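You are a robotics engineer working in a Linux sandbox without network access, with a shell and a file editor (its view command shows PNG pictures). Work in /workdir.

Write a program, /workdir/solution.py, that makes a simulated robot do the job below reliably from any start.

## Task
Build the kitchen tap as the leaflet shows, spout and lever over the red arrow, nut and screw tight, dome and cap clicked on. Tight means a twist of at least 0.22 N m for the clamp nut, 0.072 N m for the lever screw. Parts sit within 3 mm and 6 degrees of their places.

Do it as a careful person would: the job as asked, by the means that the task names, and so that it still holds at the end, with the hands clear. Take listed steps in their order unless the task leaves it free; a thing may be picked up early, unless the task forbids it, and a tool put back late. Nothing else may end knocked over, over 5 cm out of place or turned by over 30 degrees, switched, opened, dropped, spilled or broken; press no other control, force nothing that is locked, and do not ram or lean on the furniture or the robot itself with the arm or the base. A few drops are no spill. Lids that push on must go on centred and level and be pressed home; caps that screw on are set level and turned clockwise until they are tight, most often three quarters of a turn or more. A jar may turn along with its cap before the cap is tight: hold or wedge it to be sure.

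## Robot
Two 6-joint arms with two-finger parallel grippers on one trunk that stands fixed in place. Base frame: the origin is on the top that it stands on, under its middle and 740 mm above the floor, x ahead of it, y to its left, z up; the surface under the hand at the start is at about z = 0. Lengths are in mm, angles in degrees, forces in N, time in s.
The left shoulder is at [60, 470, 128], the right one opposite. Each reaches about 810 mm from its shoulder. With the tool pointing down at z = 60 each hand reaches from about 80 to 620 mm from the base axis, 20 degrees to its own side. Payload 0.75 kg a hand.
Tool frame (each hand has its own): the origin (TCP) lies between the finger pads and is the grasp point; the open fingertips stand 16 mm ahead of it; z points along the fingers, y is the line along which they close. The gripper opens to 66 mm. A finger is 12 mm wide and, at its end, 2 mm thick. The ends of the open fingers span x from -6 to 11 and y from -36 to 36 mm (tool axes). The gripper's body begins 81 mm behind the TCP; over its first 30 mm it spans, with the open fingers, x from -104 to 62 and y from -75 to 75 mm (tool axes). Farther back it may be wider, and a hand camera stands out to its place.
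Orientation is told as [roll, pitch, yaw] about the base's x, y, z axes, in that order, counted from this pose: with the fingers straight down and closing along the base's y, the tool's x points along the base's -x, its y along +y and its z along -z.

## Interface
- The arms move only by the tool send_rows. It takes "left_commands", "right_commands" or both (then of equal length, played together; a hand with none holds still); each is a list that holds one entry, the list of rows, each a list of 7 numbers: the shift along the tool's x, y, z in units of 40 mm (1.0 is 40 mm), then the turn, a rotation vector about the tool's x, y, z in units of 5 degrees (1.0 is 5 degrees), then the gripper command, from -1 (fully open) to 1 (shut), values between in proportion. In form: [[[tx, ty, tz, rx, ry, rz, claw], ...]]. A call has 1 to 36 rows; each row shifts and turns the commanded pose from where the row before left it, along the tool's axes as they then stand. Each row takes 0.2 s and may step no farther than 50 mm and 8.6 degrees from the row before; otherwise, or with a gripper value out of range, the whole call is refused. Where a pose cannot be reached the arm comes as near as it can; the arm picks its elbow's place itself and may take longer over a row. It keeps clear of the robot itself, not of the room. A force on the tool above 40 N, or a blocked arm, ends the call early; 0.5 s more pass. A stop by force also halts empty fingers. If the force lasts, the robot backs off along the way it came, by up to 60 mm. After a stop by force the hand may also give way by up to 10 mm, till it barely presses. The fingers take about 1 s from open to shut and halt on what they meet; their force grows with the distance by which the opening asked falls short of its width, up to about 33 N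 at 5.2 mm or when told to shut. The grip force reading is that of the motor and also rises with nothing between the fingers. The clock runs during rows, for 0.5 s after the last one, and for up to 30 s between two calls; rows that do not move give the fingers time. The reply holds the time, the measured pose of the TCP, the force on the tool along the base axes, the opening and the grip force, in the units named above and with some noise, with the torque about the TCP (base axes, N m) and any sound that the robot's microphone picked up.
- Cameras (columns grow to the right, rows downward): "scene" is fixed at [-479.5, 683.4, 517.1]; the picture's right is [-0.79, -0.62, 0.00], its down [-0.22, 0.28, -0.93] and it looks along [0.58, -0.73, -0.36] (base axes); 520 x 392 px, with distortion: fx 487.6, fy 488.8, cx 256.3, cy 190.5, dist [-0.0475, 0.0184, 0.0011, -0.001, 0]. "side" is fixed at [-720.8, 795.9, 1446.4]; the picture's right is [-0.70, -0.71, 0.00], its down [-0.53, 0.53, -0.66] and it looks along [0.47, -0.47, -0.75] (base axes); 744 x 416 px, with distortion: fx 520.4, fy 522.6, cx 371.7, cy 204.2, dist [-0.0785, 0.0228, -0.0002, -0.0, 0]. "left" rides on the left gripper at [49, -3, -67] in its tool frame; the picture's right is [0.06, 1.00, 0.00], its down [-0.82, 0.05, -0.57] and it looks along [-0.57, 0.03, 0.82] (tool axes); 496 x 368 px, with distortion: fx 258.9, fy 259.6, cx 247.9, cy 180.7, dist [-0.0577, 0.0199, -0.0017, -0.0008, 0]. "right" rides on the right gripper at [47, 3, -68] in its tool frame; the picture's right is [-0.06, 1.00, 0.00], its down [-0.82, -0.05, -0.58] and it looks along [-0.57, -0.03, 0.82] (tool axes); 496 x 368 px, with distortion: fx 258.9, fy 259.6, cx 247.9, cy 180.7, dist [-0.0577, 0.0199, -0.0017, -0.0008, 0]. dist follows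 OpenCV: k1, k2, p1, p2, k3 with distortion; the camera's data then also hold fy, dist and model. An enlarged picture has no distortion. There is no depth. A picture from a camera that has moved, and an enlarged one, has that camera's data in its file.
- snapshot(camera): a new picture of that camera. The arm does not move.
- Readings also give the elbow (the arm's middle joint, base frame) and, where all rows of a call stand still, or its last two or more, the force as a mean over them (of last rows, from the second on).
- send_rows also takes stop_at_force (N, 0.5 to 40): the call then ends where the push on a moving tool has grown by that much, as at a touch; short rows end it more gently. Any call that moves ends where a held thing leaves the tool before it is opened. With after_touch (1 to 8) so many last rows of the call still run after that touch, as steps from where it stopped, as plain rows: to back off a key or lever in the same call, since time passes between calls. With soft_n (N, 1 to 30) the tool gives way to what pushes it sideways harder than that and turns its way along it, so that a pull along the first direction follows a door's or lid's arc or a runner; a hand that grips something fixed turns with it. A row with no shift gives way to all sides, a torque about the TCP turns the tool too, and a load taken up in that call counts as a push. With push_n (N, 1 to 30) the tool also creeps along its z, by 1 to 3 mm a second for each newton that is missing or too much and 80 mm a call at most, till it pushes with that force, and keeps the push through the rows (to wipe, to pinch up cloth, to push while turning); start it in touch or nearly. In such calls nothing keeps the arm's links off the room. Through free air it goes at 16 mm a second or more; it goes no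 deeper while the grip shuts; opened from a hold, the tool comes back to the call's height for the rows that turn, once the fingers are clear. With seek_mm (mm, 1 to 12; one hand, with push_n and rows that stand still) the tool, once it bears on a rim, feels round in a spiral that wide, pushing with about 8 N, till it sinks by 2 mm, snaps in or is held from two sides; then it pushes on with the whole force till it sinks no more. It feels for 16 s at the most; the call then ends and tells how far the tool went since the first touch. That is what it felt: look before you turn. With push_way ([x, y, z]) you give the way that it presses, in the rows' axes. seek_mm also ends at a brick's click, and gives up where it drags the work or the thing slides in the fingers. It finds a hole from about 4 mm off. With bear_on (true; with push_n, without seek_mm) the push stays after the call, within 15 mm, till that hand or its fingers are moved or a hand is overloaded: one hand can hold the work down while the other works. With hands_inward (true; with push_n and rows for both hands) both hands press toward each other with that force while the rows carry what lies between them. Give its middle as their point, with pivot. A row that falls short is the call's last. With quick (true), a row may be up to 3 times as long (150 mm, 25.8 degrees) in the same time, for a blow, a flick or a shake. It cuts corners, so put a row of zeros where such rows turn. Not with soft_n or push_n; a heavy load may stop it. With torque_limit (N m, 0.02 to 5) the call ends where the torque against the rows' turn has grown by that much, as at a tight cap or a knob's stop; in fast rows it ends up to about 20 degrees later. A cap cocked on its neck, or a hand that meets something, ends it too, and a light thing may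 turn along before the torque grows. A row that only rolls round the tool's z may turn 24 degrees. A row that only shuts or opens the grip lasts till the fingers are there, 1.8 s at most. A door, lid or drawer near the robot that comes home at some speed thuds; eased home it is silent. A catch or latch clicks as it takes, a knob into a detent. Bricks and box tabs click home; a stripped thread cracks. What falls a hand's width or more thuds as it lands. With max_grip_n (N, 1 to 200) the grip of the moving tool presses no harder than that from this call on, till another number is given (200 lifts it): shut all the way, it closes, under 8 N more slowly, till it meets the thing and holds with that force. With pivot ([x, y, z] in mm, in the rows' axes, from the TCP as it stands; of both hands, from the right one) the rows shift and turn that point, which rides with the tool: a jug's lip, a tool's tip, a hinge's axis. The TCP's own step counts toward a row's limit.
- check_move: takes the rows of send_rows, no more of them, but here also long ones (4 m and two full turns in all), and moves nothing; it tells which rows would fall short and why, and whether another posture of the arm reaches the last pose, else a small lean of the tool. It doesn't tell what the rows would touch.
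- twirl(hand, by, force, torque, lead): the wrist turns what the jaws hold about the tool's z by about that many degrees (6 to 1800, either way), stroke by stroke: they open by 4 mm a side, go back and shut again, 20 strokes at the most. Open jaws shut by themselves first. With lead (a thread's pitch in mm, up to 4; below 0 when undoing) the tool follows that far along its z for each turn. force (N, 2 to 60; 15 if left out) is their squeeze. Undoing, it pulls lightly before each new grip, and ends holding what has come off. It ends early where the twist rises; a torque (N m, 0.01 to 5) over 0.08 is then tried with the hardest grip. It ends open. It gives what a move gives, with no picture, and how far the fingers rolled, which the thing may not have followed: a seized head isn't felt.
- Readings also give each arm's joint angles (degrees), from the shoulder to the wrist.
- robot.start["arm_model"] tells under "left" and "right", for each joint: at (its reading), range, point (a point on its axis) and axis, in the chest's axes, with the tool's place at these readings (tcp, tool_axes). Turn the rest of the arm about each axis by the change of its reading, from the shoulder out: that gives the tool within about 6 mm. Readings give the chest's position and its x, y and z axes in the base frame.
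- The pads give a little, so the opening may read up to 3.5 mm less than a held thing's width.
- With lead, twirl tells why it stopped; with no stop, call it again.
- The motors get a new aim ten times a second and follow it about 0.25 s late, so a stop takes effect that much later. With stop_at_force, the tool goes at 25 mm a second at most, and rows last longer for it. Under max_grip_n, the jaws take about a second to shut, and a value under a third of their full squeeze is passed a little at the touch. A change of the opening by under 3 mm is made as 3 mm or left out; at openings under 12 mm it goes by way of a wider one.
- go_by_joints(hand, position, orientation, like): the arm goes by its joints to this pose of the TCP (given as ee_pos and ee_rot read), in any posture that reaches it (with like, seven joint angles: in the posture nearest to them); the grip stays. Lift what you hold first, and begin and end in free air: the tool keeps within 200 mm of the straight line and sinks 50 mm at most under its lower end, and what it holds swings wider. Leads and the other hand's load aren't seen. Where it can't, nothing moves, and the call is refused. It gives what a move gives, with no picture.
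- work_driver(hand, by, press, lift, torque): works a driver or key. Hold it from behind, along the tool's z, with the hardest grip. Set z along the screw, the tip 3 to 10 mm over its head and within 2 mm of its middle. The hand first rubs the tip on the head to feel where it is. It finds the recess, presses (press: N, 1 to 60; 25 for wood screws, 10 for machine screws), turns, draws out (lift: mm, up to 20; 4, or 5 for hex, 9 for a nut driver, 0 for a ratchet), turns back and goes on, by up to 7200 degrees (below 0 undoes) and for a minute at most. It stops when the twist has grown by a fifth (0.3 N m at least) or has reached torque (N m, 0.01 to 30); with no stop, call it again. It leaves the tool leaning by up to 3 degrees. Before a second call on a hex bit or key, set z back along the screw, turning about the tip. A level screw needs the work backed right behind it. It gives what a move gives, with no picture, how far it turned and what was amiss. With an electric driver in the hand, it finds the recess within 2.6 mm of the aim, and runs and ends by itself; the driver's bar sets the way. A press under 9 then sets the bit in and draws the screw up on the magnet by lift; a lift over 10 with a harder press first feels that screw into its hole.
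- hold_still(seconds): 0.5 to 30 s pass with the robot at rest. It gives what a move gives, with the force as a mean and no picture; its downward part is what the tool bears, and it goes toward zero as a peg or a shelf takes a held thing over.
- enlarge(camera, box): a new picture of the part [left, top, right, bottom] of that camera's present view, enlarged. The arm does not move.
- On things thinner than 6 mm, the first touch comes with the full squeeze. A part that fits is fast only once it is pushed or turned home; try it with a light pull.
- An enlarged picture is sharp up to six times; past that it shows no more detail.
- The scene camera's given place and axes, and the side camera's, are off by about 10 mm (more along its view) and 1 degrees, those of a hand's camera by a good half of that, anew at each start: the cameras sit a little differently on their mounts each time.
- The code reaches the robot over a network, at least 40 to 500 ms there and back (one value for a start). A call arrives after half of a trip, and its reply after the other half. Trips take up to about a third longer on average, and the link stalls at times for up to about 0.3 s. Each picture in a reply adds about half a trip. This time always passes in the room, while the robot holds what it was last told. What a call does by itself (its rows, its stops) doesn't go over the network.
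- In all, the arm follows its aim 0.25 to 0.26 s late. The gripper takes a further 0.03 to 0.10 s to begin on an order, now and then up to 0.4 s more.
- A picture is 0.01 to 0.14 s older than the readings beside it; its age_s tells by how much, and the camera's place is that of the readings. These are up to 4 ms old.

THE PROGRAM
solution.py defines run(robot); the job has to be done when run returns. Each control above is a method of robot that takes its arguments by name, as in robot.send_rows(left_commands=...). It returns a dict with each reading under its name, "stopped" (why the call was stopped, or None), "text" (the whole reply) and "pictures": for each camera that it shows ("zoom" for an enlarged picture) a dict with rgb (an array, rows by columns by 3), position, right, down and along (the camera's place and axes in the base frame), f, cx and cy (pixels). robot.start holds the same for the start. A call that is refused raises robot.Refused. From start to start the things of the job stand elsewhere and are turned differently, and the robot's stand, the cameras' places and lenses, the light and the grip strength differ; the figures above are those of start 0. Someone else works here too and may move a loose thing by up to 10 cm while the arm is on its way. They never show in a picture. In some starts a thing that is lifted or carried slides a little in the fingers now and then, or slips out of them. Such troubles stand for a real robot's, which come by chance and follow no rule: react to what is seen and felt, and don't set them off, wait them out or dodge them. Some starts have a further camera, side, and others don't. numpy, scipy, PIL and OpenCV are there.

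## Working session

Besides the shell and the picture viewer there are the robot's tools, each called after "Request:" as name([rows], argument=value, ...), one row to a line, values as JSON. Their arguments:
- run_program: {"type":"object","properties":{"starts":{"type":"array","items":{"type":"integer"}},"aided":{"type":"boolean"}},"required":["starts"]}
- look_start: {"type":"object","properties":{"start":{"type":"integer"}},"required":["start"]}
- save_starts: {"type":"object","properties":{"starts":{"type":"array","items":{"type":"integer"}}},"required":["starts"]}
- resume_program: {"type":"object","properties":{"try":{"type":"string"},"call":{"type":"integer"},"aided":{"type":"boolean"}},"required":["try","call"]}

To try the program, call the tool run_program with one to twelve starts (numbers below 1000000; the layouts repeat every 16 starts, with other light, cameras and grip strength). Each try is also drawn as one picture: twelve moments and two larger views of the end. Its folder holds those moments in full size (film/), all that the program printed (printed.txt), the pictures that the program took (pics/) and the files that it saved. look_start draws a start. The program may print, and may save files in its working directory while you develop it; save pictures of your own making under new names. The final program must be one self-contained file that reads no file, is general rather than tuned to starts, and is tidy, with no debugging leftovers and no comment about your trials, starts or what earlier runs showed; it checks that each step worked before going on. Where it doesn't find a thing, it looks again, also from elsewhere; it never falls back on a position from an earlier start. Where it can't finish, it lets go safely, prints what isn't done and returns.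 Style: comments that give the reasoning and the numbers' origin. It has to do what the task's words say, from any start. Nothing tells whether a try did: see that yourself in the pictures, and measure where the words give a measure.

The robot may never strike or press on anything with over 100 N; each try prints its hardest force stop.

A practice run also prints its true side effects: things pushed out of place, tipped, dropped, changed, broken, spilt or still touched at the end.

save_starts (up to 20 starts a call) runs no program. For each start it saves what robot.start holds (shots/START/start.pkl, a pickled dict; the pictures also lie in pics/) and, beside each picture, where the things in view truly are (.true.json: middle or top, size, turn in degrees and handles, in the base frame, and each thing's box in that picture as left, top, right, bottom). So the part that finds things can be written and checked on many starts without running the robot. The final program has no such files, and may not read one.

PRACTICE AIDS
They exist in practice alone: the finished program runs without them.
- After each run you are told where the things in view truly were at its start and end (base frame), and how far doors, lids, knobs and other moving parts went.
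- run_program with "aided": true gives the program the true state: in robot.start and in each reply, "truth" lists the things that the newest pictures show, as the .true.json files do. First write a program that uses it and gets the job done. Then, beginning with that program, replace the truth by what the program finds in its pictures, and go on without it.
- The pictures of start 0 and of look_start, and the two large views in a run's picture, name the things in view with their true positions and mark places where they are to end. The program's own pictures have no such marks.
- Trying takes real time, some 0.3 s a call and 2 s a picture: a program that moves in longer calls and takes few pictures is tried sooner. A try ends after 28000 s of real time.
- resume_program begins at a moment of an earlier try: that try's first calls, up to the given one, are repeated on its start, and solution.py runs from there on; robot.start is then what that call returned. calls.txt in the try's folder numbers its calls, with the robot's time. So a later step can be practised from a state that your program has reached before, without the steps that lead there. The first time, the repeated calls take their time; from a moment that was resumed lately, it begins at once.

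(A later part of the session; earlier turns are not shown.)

```bash
cd /workdir && cat src/50_calib.py src/60_room.py src/70_cell.py src/72_bench.py
```

```text
# ---------------------------------------------------------------- calibration

def colour_masks(view):
    """Where a picture is brass-yellow and where it is red, by ratios, which the light changes little."""
    r, g, b = view.smooth().transpose(2, 0, 1) + 4
    return (b < 0.55 * r) & (b < 0.66 * g) & (g > 0.6 * r), (g < 0.56 * r) & (b < 0.62 * r) & (b > 0.72 * g)


def fit_stand(view, expected, reach):
    """The stand's pose as this view has it, sought within reach (mm) of the expected one."""
    camera = view.camera
    middle = apply(expected, Z * SLAB_TOP)
    scale = np.linalg.norm(middle - camera[:3, 3]) / view.f
    span = int(reach / scale) + 1
    found = [np.pad(mask.astype(np.float32), span) for mask in colour_masks(view)]
    overlay = Overlay(view, camera, stand_outline, view.fingers())
    starts = []
    for roll in (-8, -4, 0, 4, 8):  # the wrist's zero errors also turn the picture
        T = shift(middle) @ turn(unit(middle - camera[:3, 3]) * roll) @ shift(-middle) @ expected
        drawn = [view.mask_of([apply(inv(camera) @ T, solid)]).astype(np.float32) for solid in (BODY.hull, ARROW)]
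        votes = sum(cv2.matchTemplate(a, b - 0.6 * cv2.blur(b, (31, 31)), cv2.TM_CCORR) / (b.sum() + 300)
                    for a, b in zip(found, drawn))
        _, score, _, best = cv2.minMaxLoc(votes)
        starts.append((score, shift(camera[:3, :2] @ (np.array(best) - span) * scale) @ T))
    starts = [T for _, T in sorted(starts, key=lambda s: -s[0])[:2]]
    fits = [refine([overlay], T, T, [4] * 3 + [15] * 3, (12, 9, 6, 4, 3, 2, 1.5)) for T in starts]
    return max(fits, key=lambda fit: fit.count)


def red_patches(view):
    """Where a picture shows red patches of about the arrow's size (400 mm2), if they lie on the slab."""
    _, _, stats, middles = cv2.connectedComponentsWithStats(colour_masks(view)[1].astype(np.uint8))
    for area, middle in zip(stats[1:, cv2.CC_STAT_AREA], view.on_level(middles[1:], SLAB_TOP)):
        depth = apply(inv(view.camera), middle)[2]
        if 150 < area * (depth / view.f) ** 2 < 800 and depth < 600:
            yield middle


def spot_stand(view):
    """The stand's pose if this picture shows it: the red arrow, pointing away from the brass body."""
    def likeness(T):
        drawn = [view.mask_of([apply(inv(view.camera) @ T, solid)]) for solid in (BODY.hull, ARROW)]
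        return sum((a * b).sum() / (b.sum() + 20) for a, b in zip(masks, drawn))

    masks = colour_masks(view)
    for middle in red_patches(view):
        guess = max((shift(middle) @ turn(Z * yaw) @ shift(-ARROW.mean(0)) for yaw in range(0, 360, 10)), key=likeness)
        if likeness(guess) > 1 and convincing(fit := fit_stand(view, guess, 20)):
            return fit.pose
    return None


def convincing(fit):
    return fit.share > 0.7 and fit.count > 70


def fit_fingers(view, reach):
    """The tool's pose in the camera's frame, from the two fingertips."""
    overlay = Overlay(view, np.eye(4), lambda eye: finger_outline(view.width), np.zeros(view.rgb.shape[:2]))
    expected = inv(view.arm.mount)
    starts = [overlay.slide(shift(Z * depth) @ expected, reach) for depth in range(-reach, reach + 1, 2)]
    starts = [T for T, _ in sorted(starts, key=lambda s: -s[1])[:4]]
    fits = [refine([overlay], T, expected, [0.6] * 3 + [12] * 3, (5, 3, 2, 1.5)) for T in starts]
    return max(fits, key=lambda fit: fit.count)


class Calibration:
    """Finds both arms' errors and the stand's pose from all sightings of the stand and of the fingers."""

    def __init__(self, arms, stand):
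        self.arms, self.stand = arms, stand
        self.sightings = []

    def note(self, arm, q, in_camera, information, floor):
        """floor is the error (degrees, mm) left however sharp the picture is: gear play and flex."""
        doubt = np.linalg.inv(information + 1e-4 * np.eye(6)) + np.diag(np.repeat(floor, 3) ** 2)
        self.sightings.append((arm, q, in_camera, np.linalg.cholesky(np.linalg.inv(doubt)).T))

    def add_stand(self, view, reach):
        fit = fit_stand(view, self.stand, reach)
        good = convincing(fit)
        if good:
            self.note(view.arm, view.q, inv(view.camera) @ fit.pose, fit.information, (0.08, 0.25))
            self.solve()
        return good

    def add_fingers(self, view, reach):
        fit = fit_fingers(view, reach)
        good = fit.share > 0.8 and fit.count > 65
        if good:
            self.note(view.arm, None, fit.pose, fit.information, (0.15, 0.1))
            self.solve()
        return good

    def adopt(self, x):
        self.stand = pose(rot(Z * x[2]), (x[0], x[1], 0))
        for arm, errors in zip(self.arms, x[3:].reshape(2, -1)):
            arm.set_errors(errors)

    def misses(self, x):
        self.adopt(x)
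        result = []
        for arm, q, in_camera, weight in self.sightings:
            expected = inv(arm.mount) if q is None else inv(arm.tool_at(q) @ arm.mount) @ self.stand
            result.append(weight @ to_six(inv(in_camera) @ expected))
        return np.concatenate(result)

    def solve(self):
        x = np.concatenate([self.stand[:2, 3], [heading(self.stand)]] + [arm.errors for arm in self.arms])
        prior = np.diag(np.r_[0, 0, 0, np.tile(ERROR_SPREAD ** -2, 2)])
        for tolerance in (300, 20, 4):  # first let a new sighting pull, then discount any that disagrees
            miss, slope = jacobian(self.misses, x, 0.01)
            weights = np.repeat(1 / (1 + (miss.reshape(-1, 6) ** 2).sum(1) / tolerance ** 2), 6)
            x = x - np.linalg.solve(slope.T * weights @ slope + prior + 1e-6 * np.eye(len(x)),
                                    slope.T @ (weights * miss) + prior @ x)
        self.adopt(x)


# ---------------------------------------------------------------- keeping clear of things

@functools.lru_cache(None)
def hand_balls(opening):
    """The hand as balls (x, y, z, radius); those far from the tips are padded, since they stray more."""
    balls = [(55, 0, -75, 18), (35, 0, -80, 14), (-50, 0, -125, 22), (-100, 12, -127, 36), (-100, -12, -127, 36)]
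    balls += [(0, y, -97, 24) for y in range(-60, 61, 20)] + [(0, 0, z, 42) for z in (-125, -160, -200)]
    for back in (1, 4, 8, 13, 19, 27, 37, 49, 62, 76):
        (far, inner, z), _, (near, outer, _), _ = finger_section(opening, back)
        near, half = near + 0.13 * back, (outer - inner) / 2
        for x in np.linspace(far + half, near - half, 4):
            balls += [(x, side * (inner + half), z, half + 0.07 * back) for side in (1, -1)]
    return np.array(balls, float)


def arm_balls(arm, q, opening, load=None):
    """Centres and radii of balls round the forearm, the hand and the points that it carries."""
    links = arm.chain.links(q + arm.zeros)
    elbow, wrist = (apply(arm.base @ links[k], arm.chain.points[k]) for k in (2, 4))
    balls = hand_balls(round(opening))
    if load is not None:
        balls = np.vstack([balls, np.c_[load, np.ones(len(load))]])
    centres = apply(arm.base @ links[-1] @ arm.chain.tool, balls[:, :3])
    return np.vstack([centres, np.linspace(elbow, wrist, 10)]), np.r_[balls[:, 3], np.full(10, 38)]


def load_of(part, held):
    return None if part is None else apply(held, part.skin[::max(1, len(part.skin) // 150)])


class Room:
    """Everything that an arm must not touch, as a cloud of points over the bench."""

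    def __init__(self, cloud):
        self.tree = cKDTree(cloud)

    def distance(self, points, limit=80):
        return np.minimum(self.tree.query(points, distance_upper_bound=limit)[0], limit)

    def gap(self, arm, q, opening, load=None, bench=True):
        centres, radii = arm_balls(arm, q, opening, load)
        free = self.distance(centres) - radii
        above = (centres[:, 2] - radii)[bench | (radii > 6)]  # fingertips have to come down to the bench
        return min(free.min(), above.min())

    def gap_along(self, arm, path, load):
        gaps = []
        for a, b in zip(path, path[1:]):
            count = 2 + int(np.abs(b - a) @ [10, 10, 8, 4, 4, 2] / 25)  # mm that the hand moves per degree
            gaps += [self.gap(arm, q, arm.width, load) for q in np.linspace(a, b, count)]
        return min(gaps)

    def route(self, arm, end):
        """Up, across and down, at the lowest height that leaves room for the arm's 20 mm of play."""
        load, routes = load_of(arm.part, arm.held), []
        for height in (0, 110, 160, 210, 250, 290, 330, 380):
            up, down = raised(arm, arm.q, height), raised(arm, end, height)[::-1]
            gap = min(self.gap_along(arm, [up[-1], down[0]], load),
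                      self.gap_along(arm, [arm.q] + up, load) + 22, self.gap_along(arm, down + [end], load) + 22)
            routes.append((gap - height / 100, up[1:] + down))
            if gap > 22:
                return routes[-1][1]
        gap, path = max(routes, key=lambda route: route[0])
        if gap < 4:
            raise Trouble(f"the {arm.side} arm has no clear way")
        return path


def raised(arm, q, height, step=40):
    """Joint angles from q up to a height: straight up while that is in reach, then by the shoulder."""
    path = [q]
    while len(path) < 12 and (T := arm.tool_at(path[-1]))[2, 3] < height - 5:
        rise = min(step, height - T[2, 3])
        q = arm.solve(shift(Z * rise) @ T)
        path.append(path[-1] - SHOULDER * rise / 9 if q is None else q)
    return path


def effort(a, b):
    """Roughly the seconds between two postures."""
    return (np.abs(a - b) * [1.6, 1.6, 1.3, 1, 1, 1]).max() / 36


def attitude(yaw, pitch=0.0):
    """Fingers down, turned by yaw; a positive pitch swings them towards the camera's side."""
    return turn(Z * yaw) @ DOWN @ turn(Y * pitch)


def viewpoints(arm, target, distances, pitches):
    """Postures that have the target in the upper half of the picture, where the fingers never are."""
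    for distance, pitch, yaw in itertools.product(distances, pitches, range(0, 360, 15)):
        sight = apply(arm.mount, distance * unit(np.array([0, -0.2, 1])))
        q = arm.solve(shift(target) @ attitude(yaw, pitch) @ shift(-sight), spare=6)
        if q is not None and q[2] > 30 and abs(q[3]) < 80:
            yield q


# ---------------------------------------------------------------- the two arms on their bench

def grid(xs, ys, zs):
    return np.stack(np.meshgrid(xs, ys, zs, indexing="ij"), -1).reshape(-1, 3).astype(float)


def robot_cloud(arms):
    """The post in the middle, which leans backwards, and the arms' feet."""
    pieces = [Prism(52, 0, 50, ""), Prism(40, 50, 120, ""), Prism(22, 0, 500, "", frame=shift(Z * 100) @ turn(Y * -15))]
    for arm in arms:
        foot = shift(arm.chain.shoulder * [1, 1, 0])
        pieces += [Prism(radius, 0, height, "", frame=foot) for radius, height in ((108, 8), (68, 85), (55, 170))]
    return np.vstack([piece.skin()[::2] for piece in pieces])


class Cell:
    """What is known of the bench, and how the arms get about on it."""

    def __init__(self, robot):
        self.robot = robot
        self.arms = [Arm(robot, "left"), Arm(robot, "right")]
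        self.body = robot_cloud(self.arms)
        # Until the bench has been seen, the hands stay as high as they start, and higher over its far end.
        ys = np.arange(-600, 600, 20)
        self.clutter = np.vstack([grid(np.arange(0, 520, 20), ys, 215), grid(np.arange(520, 800, 20), ys, 270)])
        self.calibration = self.busy = None
        self.places, self.last_seen = {}, {}  # the pose of each part found; where a missing one was
        self.overviews, self.details = [], []

    @property
    def stand(self):
        return self.calibration.stand

    def nearest(self, place):
        return sorted(self.arms, key=lambda arm: np.linalg.norm(arm.chain.shoulder - place))

    def other(self, arm):
        return self.arms[arm is self.arms[0]]

    def home(self, part):
        return self.stand @ shift(Z * part.seat)

    def room(self, but=None, built=(), at_tap=False):
        """What is in the way, but for one part; with some parts as if built on, or without the tap's column."""
        places = self.places | {part: self.home(part) for part in built}
        cloud = np.vstack([self.body, self.clutter] + [apply(T, p.skin) for p, T in places.items() if p is not but])
        if self.calibration:
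            cloud = np.vstack([cloud] + [apply(self.stand, piece.skin()) for piece in (SLAB, BODY)])
        if at_tap:
            cloud = cloud[np.linalg.norm(cloud[:, :2] - self.stand[:2, 3], axis=1) > np.where(cloud[:, 2] > 52, 31, 60)]
        return Room(cloud)

    def drive(self, arm, q):
        if arm is not self.busy:  # a stop of one arm also resets the other one's command
            self.busy = arm
            arm.resync()
        arm.follow(self.room().route(arm, q))

    def park(self, arm):
        """Fold an arm up in front of its own shoulder, out of the other one's way."""
        parked = np.array([8.0, -22, 0, 0, 0, 0]) + [0, 0, 95, 0, 100, 0]
        if np.abs(arm.q - parked)[:3].max() > 8:
            self.drive(arm, parked)

    def travel(self, arm, q):
        if arm.tool_at(q)[1, 3] * np.sign(arm.chain.shoulder[1]) < 380:
            self.park(self.other(arm))
        self.drive(arm, q)

    def clear_viewpoints(self, arm, target, distances, pitches):
        """Viewpoints with room for the arm and a free line of sight, the nearest first."""
        room, load = self.room(), load_of(arm.part, arm.held)
        for q in sorted(viewpoints(arm, target, distances, pitches), key=lambda q: effort(q, arm.q)):
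            if room.gap(arm, q, arm.width, load) > 25:
                yield q

    def scan(self, arm, spots):
        """Pictures from high over these spots: one whole, and four enlarged enough to show a screw."""
        for spot in spots:
            q = next(self.clear_viewpoints(arm, np.r_[spot, 0], (365, 400), (24, 16)), None)
            if q is not None:
                self.travel(arm, q)
                self.overviews.append(arm.picture((0, 0), (1, 1)))
                for corner in itertools.product((0.07, 0.47), (0.0, 0.40)):
                    self.details.append(arm.picture(corner, np.add(corner, 0.46)))

    def views_of_red(self):
        """Further pictures of each red patch so far, from several sides."""
        for middle in [middle for view in self.overviews for middle in red_patches(view)]:
            arm = self.nearest(middle)[0]
            for q in itertools.islice(self.clear_viewpoints(arm, middle, (330,), (24, 8)), 0, 13, 6):
                self.travel(arm, q)
                yield arm.picture((0, 0), (1, 1))

    def find_stand(self):
        for view in itertools.chain(self.overviews, self.views_of_red()):
            found = spot_stand(view)
            if found is not None:
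                self.calibration = Calibration(self.arms, pose(rot(Z * heading(found)), found[:3, 3] * [1, 1, 0]))
                self.calibration.add_stand(view, 30)
                return
        raise Trouble("the stand with the tap body is nowhere in sight")

    def calibrate(self, arm, distances, pitches, count):
        """Look at the stand from postures as unlike each other as can be."""
        options = np.array(list(self.clear_viewpoints(arm, apply(self.stand, Z * 80), distances, pitches)))
        chosen = [arm.q]
        for _ in range(min(count, len(options))):
            apart = np.linalg.norm((options[:, None] - chosen) * [3, 2, 1.5, 1, 1.5, 0.6], axis=2).min(1)
            chosen.append(options[apart.argmax()])
        good = 0
        for q in sorted(chosen[1:], key=lambda q: q[5] * -np.sign(arm.q[5])):
            self.travel(arm, q)
            view = arm.look(apply(self.stand, np.vstack([SLAB.hull[4:], BODY.hull])), 25 if good < 2 else 8)
            good += self.calibration.add_stand(view, 70 if good < 3 else 20)
            self.overviews.append(arm.picture((0, 0), (1, 1)))
        return good

    def get_bearings(self):
        for arm in self.arms:
            self.scan(arm, np.array([(400, 110), (190, 90), (130, 260), (390, 320)]) * [1, np.sign(arm.chain.shoulder[1])])
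        self.find_stand()
        for arm in self.arms[::-1]:
            any(self.calibration.add_fingers(view, 36) for view in self.overviews if view.arm is arm)
            for _ in range(4):
                if self.calibration.add_fingers(arm.look(apply(arm.tool, finger_outline(arm.width).points), 4), 8):
                    break
                self.calibrate(arm, (300, 360), (-10, 10, 30), 1)
            self.calibrate(arm, (280, 340, 400), (-15, 0, 15, 30), 6)


# ---------------------------------------------------------------- the bench, from many pictures

BENCH_CORNER, BENCH_SIZE = np.array([-40, -560]), np.array([760, 1120])  # as far as the arms reach
CUBE = np.array([5, 5, 8])  # the grain of the map of obstacles
TALLEST = 216  # the driver in its holder; only the leaflet is higher
LEAFLET_SIDE, LEAFLET_TOP, LEAFLET_SLOPE = 212, 266, 0.56  # an A3 sheet that leans back by 30 degrees


def tint(view):
    """The ratio of blue to red, which shadows hardly change."""
    r, _, b = np.log(view.smooth() + 3).transpose(2, 0, 1)
    return b - r


def carve(views, cubes, known):
    """For each cube, how many pictures show the bare bench through it, and how many an unknown thing."""
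    votes = np.zeros((3, len(cubes)), np.uint8)
    for arm in {view.arm for view in views}:
        own = [view for view in views if view.arm is arm]
        counts, tints = np.histogram(np.concatenate([tint(v)[v.fingers() == 0] for v in own]), np.arange(-1, 1, 0.02))
        bench = tints[ndimage.gaussian_filter1d(counts * 1.0, 3).argmax()]
        for view in own:
            bare = np.abs(tint(view) - bench) < 0.17  # half of the way to grey
            kind = np.where(cv2.erode(cv2.medianBlur(bare.astype(np.uint8), 5), None), 1, 2)
            solids = [apply(inv(view.camera), solid) for solid in known]
            covered = view.mask_of([solid for solid in solids if solid[:, 2].min() > 20])
            kind[(view.fingers() | cv2.dilate(covered, None, iterations=4)) > 0] = 0
            at = np.round(view.project(cubes)).astype(int)
            seen = np.flatnonzero(view.shows(at))
            votes[kind[at[seen, 1], at[seen, 0]], seen] += 1
    return votes[1:]


def find_leaflet(floor, bare, covered):
    """The middle of the leaflet's foot, with x to its back: a line with bare bench before and beside it."""
    patch = grid(*[np.arange(-55, 56) * CUBE[0]] * 2, 0).reshape(111, 111, 3)
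    options = []
    for yaw in range(0, 360, 2):
        behind, along, _ = np.moveaxis(patch @ rot(Z * yaw), -1, 0)
        under, round_it = ((np.abs(along) < LEAFLET_SIDE + more) & (behind > -more) & (behind < 40) for more in (0, 30))
        round_it &= ~under
        votes = cv2.filter2D(covered * 1.0 - bare, -1, under / under.sum() - round_it / round_it.sum(),
                             borderType=cv2.BORDER_CONSTANT)
        options.append((votes.max(), yaw, shift(floor.reshape(-1, 3)[votes.argmax()]) @ turn(Z * yaw)))
    score, _, foot = max(options)
    return foot if score > 1.2 else None  # a perfect match has 2


def map_clutter(views, known, body):
    """Points on all that stands on the bench besides the known solids and the robot, and where parts can lie."""
    axes = [np.arange(low, high, step) for low, high, step in
            zip(np.r_[BENCH_CORNER, 0], np.r_[BENCH_CORNER + BENCH_SIZE, TALLEST + 1], CUBE)]
    cubes = grid(*axes).reshape(*map(len, axes), 3)
    through, stopped = carve(views, cubes.reshape(-1, 3), known).reshape(2, *cubes.shape[:3])
    filled, floor = through <= stopped / 8, cubes[:, :, 0]  # one picture in nine may err; what none shows is filled
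    bare = ~filled[..., 0]
    top = cv2.fillConvexPoly(np.zeros(bare.shape, np.uint8), cv2.convexHull(np.argwhere(bare)[:, ::-1]), 1) > 0
    top &= Room(body * [1, 1, 0]).distance(floor) > 20
    leaflet, face = find_leaflet(floor, bare, ~bare & (stopped[..., 0] > 0)), np.zeros((0, 3))
    if leaflet is not None:
        face = grid(0, np.linspace(-LEAFLET_SIDE, LEAFLET_SIDE, 54), np.linspace(0, LEAFLET_TOP, 36))
        face = apply(leaflet, face + X * face[:, 2:] * LEAFLET_SLOPE)
        behind, along, _ = np.moveaxis(apply(inv(leaflet), floor), -1, 0)
        top &= (behind < -8) | (np.abs(along) > LEAFLET_SIDE + 10 + np.where(bare, 0, behind / 2))
    filled[..., 0] &= top & ndimage.binary_closing(~bare & (stopped[..., 0] > 0), iterations=3)  # also under a part
    for level in range(1, filled.shape[2]):  # nothing floats, or juts out past its own foot
        filled[..., level] &= filled[..., 0] & ndimage.binary_dilation(filled[..., level - 1])
    # Paint marks are flat, but carve no better than low blocks. Both are sunk a little, so that they
    # keep parts from being put there, yet not fingers from coming down. What is under 20 mm wide counts so.
    solid = filled & ndimage.binary_opening(filled[..., 0], np.ones((5, 5)))[..., None]
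    return np.vstack([face, cubes[solid & ~ndimage.binary_erosion(solid)], floor[filled[..., 0]] - 3 * Z]), top


def edge_field(image, seen):
    """Each pixel's edge as a vector at twice its angle, so that light on dark adds to dark on light."""
    dy, dx = (cv2.Sobel(image, -1, *d) / 8 for d in ((1, 0), (0, 1)))
    xx, xy, yy = (np.einsum("ijk,ijk->ij", a, b) for a, b in ((dx, dx), (dx, dy), (dy, dy)))
    strongest = cv2.dilate(xx + yy, None) + 25 * max(0.5, np.median((xx + yy)[seen]))
    return np.dstack([xx - yy, 2 * xy]) / strongest[..., None]


def specks(image, seen):
    """How far each pixel is unlike its surroundings, and how far darker, which paint and scratches never are."""
    around = cv2.medianBlur(image.astype(np.uint8), 27) + 0.5
    off = (image - around) / (around.mean(-1, keepdims=True) + 2)
    return np.dstack([3 * np.linalg.norm(off, axis=-1), -6 * off.mean(-1)]).clip(0, 1)


class Chart:
    """Pictures laid over each other as if from straight above, a pixel to the mm.

    They agree only on what lies at the height for which they are laid.
    """

    def __init__(self, views):
        self.views = views
        self.images = [np.dstack([view.smooth(), 1 - view.fingers()]).astype(np.float32) for view in views]
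        self.mean = functools.cache(self.mean)

    def mean(self, measure, height):
        total = np.zeros((*BENCH_SIZE, 3), np.float32)
        for view, image in zip(self.views, self.images):
            corners = view.on_level(grid((0, 1), (0, 1), 0)[:, :2] * view.size, height)[:, :2] - BENCH_CORNER
            low, high = (c.clip(0, BENCH_SIZE - 1).astype(int) for c in (corners.min(0), corners.max(0)))
            lens = np.c_[X * view.f, Y * view.f, np.r_[view.centre, 1]]
            warp = lens @ inv(view.camera)[:3] @ shift(np.r_[BENCH_CORNER + low, height])[:, [1, 0, 3]]
            flat = cv2.warpPerspective(image, warp, (high + 1 - low)[::-1], flags=cv2.WARP_INVERSE_MAP | cv2.INTER_LINEAR)
            seen = cv2.erode(flat[..., 3].copy(), None) > 0.99
            if seen.any():
                values = np.dstack([measure(flat[..., :3].copy(), seen), seen])
                total[low[0]:high[0] + 1, low[1]:high[1] + 1] += values * seen[..., None]
        return total[..., :2] / (total[..., 2:] + 0.2)

    def weigh(self, measure, height, kernels):
        field = self.mean(measure, height)
        return [cv2.filter2D(field[..., k], -1, kernel) for k, kernel in enumerate(kernels)]

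    def votes(self, part, rest):
        """For each place, how much it looks as if the part lay there so."""
        x, y = np.mgrid[-32:33, -32:33]
        if part is SCREW:  # a speck of 19 by 7 mm with some shadow, on plain ground
            votes = []
            for c, s, _ in compass(np.arange(0, 180, 20)):
                off = np.hypot((np.abs(x * c + y * s) - 6).clip(0), y * c - x * s)
                core, wider, ground = (m / m.sum() for m in (off < 3.5, off < 5.5, np.abs(off - 8.5) < 2.5))
                unlike, darker = self.weigh(specks, rest[2, 3], (core - 1.5 * ground, wider - ground))
                votes.append(np.minimum(unlike, 0.4) + 2 * np.minimum(darker, 0.15))
            return np.max(votes, 0)
        votes, twice = 0, 2 * np.arctan2(y, x)
        rims = [(np.linalg.norm(piece.rim[0], axis=1).mean(), apply(rest, Z * piece.high)[2])
                for piece in part.pieces if "top" in piece.edges and len(piece.corners) >= 12]
        for radius, height in rims:
            ring = np.exp(-0.5 * (np.hypot(x, y) - radius) ** 2)
            votes += sum(self.weigh(edge_field, 4 * round(height / 4), (ring * np.cos(twice), ring * np.sin(twice))))
        return votes / sum(2 * np.pi * radius for radius, _ in rims)
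```

```bash
cd /workdir && cat src/75_survey.py src/80_handling.py
```

```text
# ---------------------------------------------------------------- finding the parts

LYING = [0.7, 0.7, 10, 10, 10, 1.5]  # how far a part on the bench may be from a guess: degrees, then mm
LEANING = [5, 5, 10, 10, 10, 3]


def same_way(part, T, like):
    """Of the poses in which the part looks the same as in T, the one turned most like the other."""
    angle = swing(T[:3, 2], T[:3, 0], like[:3, 0])
    return T @ turn(Z * (angle - (wrap(angle, part.period) if part.period else 0)))


def over(place, part, T):
    """A pose shifted level till the part's mark is over a place."""
    return shift((place - apply(T, part.mark)) * [1, 1, 0]) @ T


def fit_screw(view, guesses, reach):
    """A lying screw's edges mirror the bench, but its thread and facets stand out as a patch of fine detail."""
    view = view.reduced(guesses[0][:3, 3], SCREW.detail)
    overlay = Overlay(view, view.camera, SCREW.outline, view.fingers())
    span, shown = int(reach / SCREW.detail), 1 - overlay.hidden
    detail = cv2.GaussianBlur(((overlay.image - cv2.GaussianBlur(overlay.image, (0, 0), 1.2)) ** 2).sum(-1), (0, 0), 1)
    detail = np.pad(detail / (detail + 36 * max(0.1, np.median(detail))), span)
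    likeness, best = 0, guesses[0]
    for T in guesses:
        drawn = view.mask_of([apply(overlay.to_camera @ T, solid) for solid in SCREW.solids])
        apart = cv2.distanceTransform(1 - drawn, cv2.DIST_L2, 3)
        core, ground = (apart < 1.5) * shown, (np.abs(apart - 6) < 4) * shown
        if core.sum() > 400:  # a third of it
            x, y, w, h = cv2.boundingRect(core | ground)
            pattern = (core / core.sum() - ground / ground.sum())[y:y + h, x:x + w].astype(np.float32)
            votes = cv2.matchTemplate(detail[y:y + h + 2 * span, x:x + w + 2 * span], pattern, cv2.TM_CCORR)
            _, score, _, at = cv2.minMaxLoc(votes)
            if score > likeness:
                mark = apply(T, SCREW.mark)
                likeness, best = score, over(view.on_level(view.project(mark) + at - span, mark[2]), SCREW, T)
    fit = refine([overlay], best, best, [0.7, 0.7, 4, 0.5, 0.5, 0.5], (3, 2, 1.5))
    return fit._replace(share=min(1.4 * likeness, fit.share + 0.2))  # scaled to match the other parts' shares


def stripes(view, poses):
    """How plainly the spout's tube shows at each pose: its back mirrors the ceiling, its flanks the bench."""
    light, scores = np.where(view.fingers(SPOUT), np.nan, np.log(view.smooth()[..., 0] + 3)), []
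    for T in poses:
        tube = T @ SPOUT.pieces[1].frame
        spine = apply(tube, grid(0, 0, np.arange(50, 170, 4)))
        sight = unit(view.camera[:3, 3] - spine)
        back, aside = spine + 10 * unit(sight + Z), unit(np.cross(tube[:3, 2], sight))
        at = view.project(back[:, None] + aside[:, None] * np.arange(-11.5, 12)[:, None]).astype(np.float32)
        left, near, far, right = cv2.remap(light, at, None, cv2.INTER_LINEAR, borderValue=np.nan).reshape(-1, 4, 6).mean(2).T
        contrast = np.tanh(2 * (near - left)) + np.tanh(2 * (far - right))
        scores.append(np.nansum(contrast) / 2 / len(spine))
    return np.array(scores)


def aimed(view, T):
    """The spout's pose, turned onto the stripe of its tube; the outline alone may settle on a highlight."""
    poses = [over(apply(T, SPOUT.mark), SPOUT, turn(Z * yaw) @ T) for yaw in np.arange(-15, 15.1, 0.5)]
    scores = stripes(view, poses)
    return poses[scores.argmax()] if scores.max() > 0.3 else None


def with_heading(view, part, T):
    """The pose, if the picture also shows which way the part points, or else None."""
    if part is SPOUT:
        return aimed(view, T)
    if part is CARTRIDGE:
        poses = [T @ turn(Z * yaw) for yaw in range(0, 360, 90)]  # the stem is square
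        keys = [view.mask_of([apply(inv(view.camera) @ P, part.solids[-1])]) for P in poses]
        redness = np.array([(key * (np.log(view.smooth() + 3) @ RED)).sum() / (key.sum() + 1) for key in keys])
        return poses[redness.argmax()] if redness.max() > max(0, np.sort(redness)[-2]) + 0.2 else None
    if part is LEVER:
        counts = [fit_part(view, part, [T @ turn(Z * yaw)], 1, LYING).count for yaw in (0, 120, 240)]
        return T if counts[0] > max(counts[1:]) + 18 else None
    return T


def fit_lying(view, part, guesses):
    if part is SCREW:
        return fit_screw(view, guesses, 10)
    if part is SPOUT:
        guesses = [guesses[k] for k in np.argsort(-stripes(view, guesses))[:6]]
    fit = fit_part(view, part, guesses, 10, LYING)
    return max([fit] + [fit_part(view, part, [shift(Z * rise) @ fit.pose], 5, LYING) for rise in (-3, 3)], key=worth)


def fit_leaning(view, part, place):
    """The pose of a part that has one side up on something."""
    tilts = [shift(Z * part.span * angle / 115) @ turn(compass(way) * angle) for angle in (8, 16) for way in range(0, 360, 30)]
    fit = fit_part(view, part, [over(place, part, shift(place) @ tilt) for tilt in tilts], 15, LEANING)
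    return fit_part(view, part, [fit.pose @ turn(Z * yaw) for yaw in range(0, part.period or 1, 6)], 3, LEANING)


def identify(view, place, parts):
    """Which of these parts lies at a place, and how, or None. The rings are much alike, so the best match counts."""
    fits = []
    for part in parts:
        yaws = range(0, 360, 5) if part in (SPOUT, LEVER, SCREW) else range(0, part.period or 1, 10)
        guesses = [over(place, part, shift(place) @ turn(Z * yaw) @ rest) for rest in part.rests for yaw in yaws]
        fits.append((part, fit_lying(view, part, guesses)))
    if max(fit.share for _, fit in fits) < 0.7:
        fits += [(part, fit) for part in parts if part is not SCREW and (fit := fit_leaning(view, part, place)).share > 0.7]
    part, fit = max(fits, key=lambda item: item[1].share * (item[1].count > 25))
    return (part, fit.pose) if fit.share > 0.55 and fit.count > 25 else None


class Survey(Cell):

    def __init__(self, robot):
        super().__init__(robot)
        self.bench_top = None  # where on the bench a part can lie

    @property
    def fitter(self):
        """Only the nearer arm reaches the top of the tap with its fingers upright."""
        return self.nearest(self.stand[:3, 3])[0]

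    def on_tap(self, part):
        T = self.places.get(part)
        return T is not None and np.linalg.norm((T - self.stand)[:2, 3]) < 5 and T[2, 3] > SLAB_TOP - 3

    def relook(self, arm, part):
        """Fit a part afresh from where the arm is."""
        T = self.places[part]
        view = arm.look(apply(T, part.corners), 10)
        guesses = [shift(Z * rise) @ T @ turn(Z * yaw) for yaw in ((0, 10, 20) if part is NUT else (0,))
                   for rise in ((0,) if part is SCREW else (0, -3, 3))]  # a screw is too small to show its distance
        fit = fit_part(view, part, guesses, 10, LYING)
        if fit.share < 0.45:
            self.last_seen[part] = self.places.pop(part)[:3, 3]
            raise Trouble(f"the {part.name} is not where it was")
        self.places[part] = same_way(part, fit.pose, T)


# ---------------------------------------------------------------- taking parts and putting them down

HOVER = 45  # from this far above its grip, the hand's camera sees a part whole, above the fingers
OFF_AXIS = 1.0  # what gets turned is held this near the wrist's axis, just inside the fingertips' edge
HELD = np.array([4, 4, 4, 2, 2, 2])  # how far a part may settle in the fingers: degrees, then mm


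def grip_on(part, yaw, pitch):
    """The tool's pose in the part's frame."""
    aside = OFF_AXIS if part in (NUT, SCREW) else TIP[0]
    return shift(Z * part.waist) @ attitude(yaw, pitch) @ shift((-aside, 0, part.bite - TIP[2]))


def pitches_for(part, T, to_fit):
    """How the fingers may slant against the axis of a part that lies at T."""
    if lean(T) > 45:  # to stand it upright, the hand leans one way at the bench and the other way at the tap
        return (-42, -47) if to_fit else np.array([0, 12, -12, 24, -24, 36, -36]) - lean(T)
    return (0, 12, -12, 24, -24) if not to_fit else (0, 10, -10) if part is SPOUT else (0,)


class Handling(Survey):

    def opening_for(self, part):
        return min(FULL_OPENING, part.span + 16)

    def grips(self, arm, part, T, room, to_fit):
        """The ways in which an arm can take a part lying at T, the roomiest first."""
        turns = list(itertools.product(part.yaws, pitches_for(part, T, to_fit)))
        if part is SCREW and not to_fit:
            turns += [(yaw + 180, -pitch) for yaw, pitch in turns]
        options = []
        for yaw, pitch in turns:
            grip = grip_on(part, yaw, pitch)
            path = [arm.solve(shift(Z * rise) @ T @ grip, spare=5) for rise in (0, 20, HOVER)]
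            if all(q is not None and abs(q[3]) < 80 for q in path):
                gap = min(room.gap(arm, q, self.opening_for(part), bench=False) for q in path)
                if gap > 1:
                    slant = 4 * abs(pitch) if to_fit else lean(T @ grip @ DOWN)
                    awkward = slant / 4 + 30 * abs((T @ grip)[2, 1]) + max(0, 40 - path[-1][2]) / 4
                    options.append((awkward + effort(arm.q, path[-1]) / 2 - min(gap, 14), len(options), grip))
        return [grip for _, _, grip in sorted(options)]

    def ways_to(self, arm, part, held, T, rise, period, room):
        """Poses like T, but for turns that don't matter, to which the arm can lower a part that it holds so."""
        options = []
        for yaw in range(0, 360, period or 15):
            goal = shift(T[:3, 3]) @ turn(Z * yaw) @ pose(T[:3, :3])
            path = [arm.solve(shift(Z * height) @ goal @ inv(held), spare=6) for height in (0, rise)]
            if all(q is not None and abs(q[3]) < 80 for q in path):
                load = load_of(part, held) if T[2, 3] < SLAB_TOP else None
                gap = min(room.gap(arm, q, self.opening_for(part), load, bench=False) for q in path)
                if gap > 6:
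                    awkward = abs(path[0][5]) / 30 + abs(path[0][3]) / 15 + max(0, 45 - path[-1][2]) / 4
                    options.append((awkward - min(gap, 20), yaw, goal))
        return [goal for _, _, goal in sorted(options)]

    def level_with_top(self, part):
        """The part's height when its underside is level with the top of the tap as built before it."""
        tops = [other.seat + other.corners[:, 2].max() for other in before(part) if other is not SPOUT]
        return max(tops + [BODY_TOP]) - part.corners[:, 2].min()

    def ways_home(self, part, held):
        rise = self.level_with_top(part) + 10 - part.seat
        return self.ways_to(self.fitter, part, held, self.home(part), rise, part.period, self.room(part, at_tap=True))

    def fitting_grip(self, part, T, room):
        """A grip by which the part can go straight from T onto the tap, or None."""
        grips = self.grips(self.fitter, part, T, room, True)[:8]
        return next((grip for grip in grips if self.ways_home(part, inv(grip))), None)

    def free_spots(self, arm, room, later):
        """Bare places on the bench that this arm shares with the fitting one, the roomiest first."""
        spots = grid(np.arange(90, 560, 10), np.arange(-400, 400, 10), 0)
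        far = np.max([np.linalg.norm((spots - a.chain.shoulder)[:, :2], axis=1) for a in (arm, self.fitter)], 0)
        spots, far = spots[(far > 200) & (far < 570)], far[(far > 200) & (far < 570)]
        worth = sum(r.distance(spots + Z * 10, 60) + r.distance(spots + Z * 130, 110) / 2 for r in (room, later))
        worth -= far.clip(480) / 3 + np.linalg.norm(spots - self.stand[:3, 3], axis=1) / 20
        while len(spots):
            best = spots[worth.argmax()]
            yield best
            apart = np.linalg.norm(spots - best, axis=1) > 35
            spots, worth = spots[apart], worth[apart]

    def staging_place(self, arm, part, held):
        """Where an arm that holds the part so can leave it for the fitting arm, or None."""
        room, later = self.room(part), self.room(part, before(part))
        for spot in itertools.islice(self.free_spots(arm, room, later), 12):
            goals = self.ways_to(arm, part, held, shift(spot) @ part.rests[0], HOVER, 0, room)
            for goal in goals[:1 if len(part.yaws) > 6 else None]:
                if self.fitting_grip(part, goal, later) is not None:
                    return goal
        return None

    def plan_to_bring(self, part):
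        T, room = self.places[part], self.room(part)
        for arm in self.nearest(T[:3, 3]):
            for grip in self.grips(arm, part, T, room, False)[:5]:
                if (goal := self.staging_place(arm, part, inv(grip))) is not None:
                    return arm, grip, goal
        raise Trouble(f"the {part.name} lies where neither hand can take it")

    def bring(self, part):
        """Move a part to where the fitting arm can take it in the way that it has to go on."""
        arm, grip, goal = self.plan_to_bring(part)
        self.take(arm, part, grip)
        self.set_down(arm, goal)

    def close_on(self, arm, part, grip):
        """Come down round a part from above it and shut the fingers."""
        T = self.places[part]
        arm.settle(shift(Z * min(part.corners[:, 2].max(), 48)) @ shift(Z * (8 - part.waist)) @ T @ grip, across=1.0)
        left = arm.sink(shift(Z * 0.5) @ T @ grip, TIP, 5, TOUCH)
        if left > part.bite:
            raise Trouble(f"the fingers do not get down round the {part.name}")
        arm.grip(0, max_grip_n=200)
        held = inv(arm.tool) @ self.places.pop(part)
        arm.part, arm.held, arm.slipped = part, shift(-Y * apply(held, Z * part.waist)[1]) @ held, False

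    def take(self, arm, part, grip):
        arm.opening = self.opening_for(part)
        self.travel(arm, arm.solve(shift(Z * HOVER) @ self.places[part] @ grip))
        self.relook(arm, part)
        self.close_on(arm, part, grip)
        arm.lift(35)
        self.check_hold(arm)

    def check_hold(self, arm):
        """Measure how the part sits in the fingers; it may have slid or swung. Tells whether that showed."""
        part, T = arm.part, arm.tool @ arm.held
        if not arm.holding:
            raise Trouble(f"the {part.name} is not in the fingers")
        view = arm.look(apply(T, part.corners), 8)
        fit = fit_part(view, part, [T], 6, HELD / (2.5 if part is SCREW else 1))
        if fit.share < 0.7:
            pivot = arm.tool @ shift(apply(arm.held, Z * part.waist))
            guesses = [pivot @ turn(Y * angle) @ inv(pivot) @ T for angle in range(-40, 41, 8)]
            moved = fit_part(view, part, guesses, 12, HELD)
            fit = moved if moved.share > 0.6 and worth(moved) > 1.4 * worth(fit) else fit
        sure = fit.share > 0.5 and fit.count > 25
        if sure:
            was, now = (apply(P, Z * part.waist) - view.camera[:3, 3] for P in (T, fit.pose))
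            back = (unit(now) * np.linalg.norm(was) - now) * (part is SCREW)  # too small to show its distance
            arm.held = inv(arm.tool) @ shift(back) @ same_way(part, fit.pose, T)
        return sure

    def let_go(self, arm, rise=45):
        part = arm.part
        self.places[part], arm.part = arm.tool @ arm.held, None
        arm.relax()
        arm.grip(self.opening_for(part))
        arm.lift(rise)

    def set_down(self, arm, goal):
        part = arm.part
        self.hover(arm, goal @ inv(arm.held), 35)
        self.check_hold(arm)
        arm.settle(shift(Z * 5) @ goal @ inv(arm.held), arm.held[:3, 3], across=3)
        if arm.sink(shift(-Z) @ goal @ inv(arm.held), arm.held[:3, 3], 2, TOUCH - 1) > 5:
            raise Trouble(f"the {part.name} does not get down to the bench")
        self.let_go(arm)
        self.places[part] = shift((self.places[part] - goal)[:3, 3] * [1, 1, 0]) @ goal

    def hover(self, arm, T, rise):
        """Go to above a pose, with the shoulder so far back that it need only come forward from there."""
        high, low = arm.solve(shift(Z * rise) @ T, 0), arm.solve(T, 0)
        if high is None or low is None:
            raise Trouble(f"the {arm.side} arm cannot get there")
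        high[1] = min(high[1], low[1])
        self.travel(arm, high)
```

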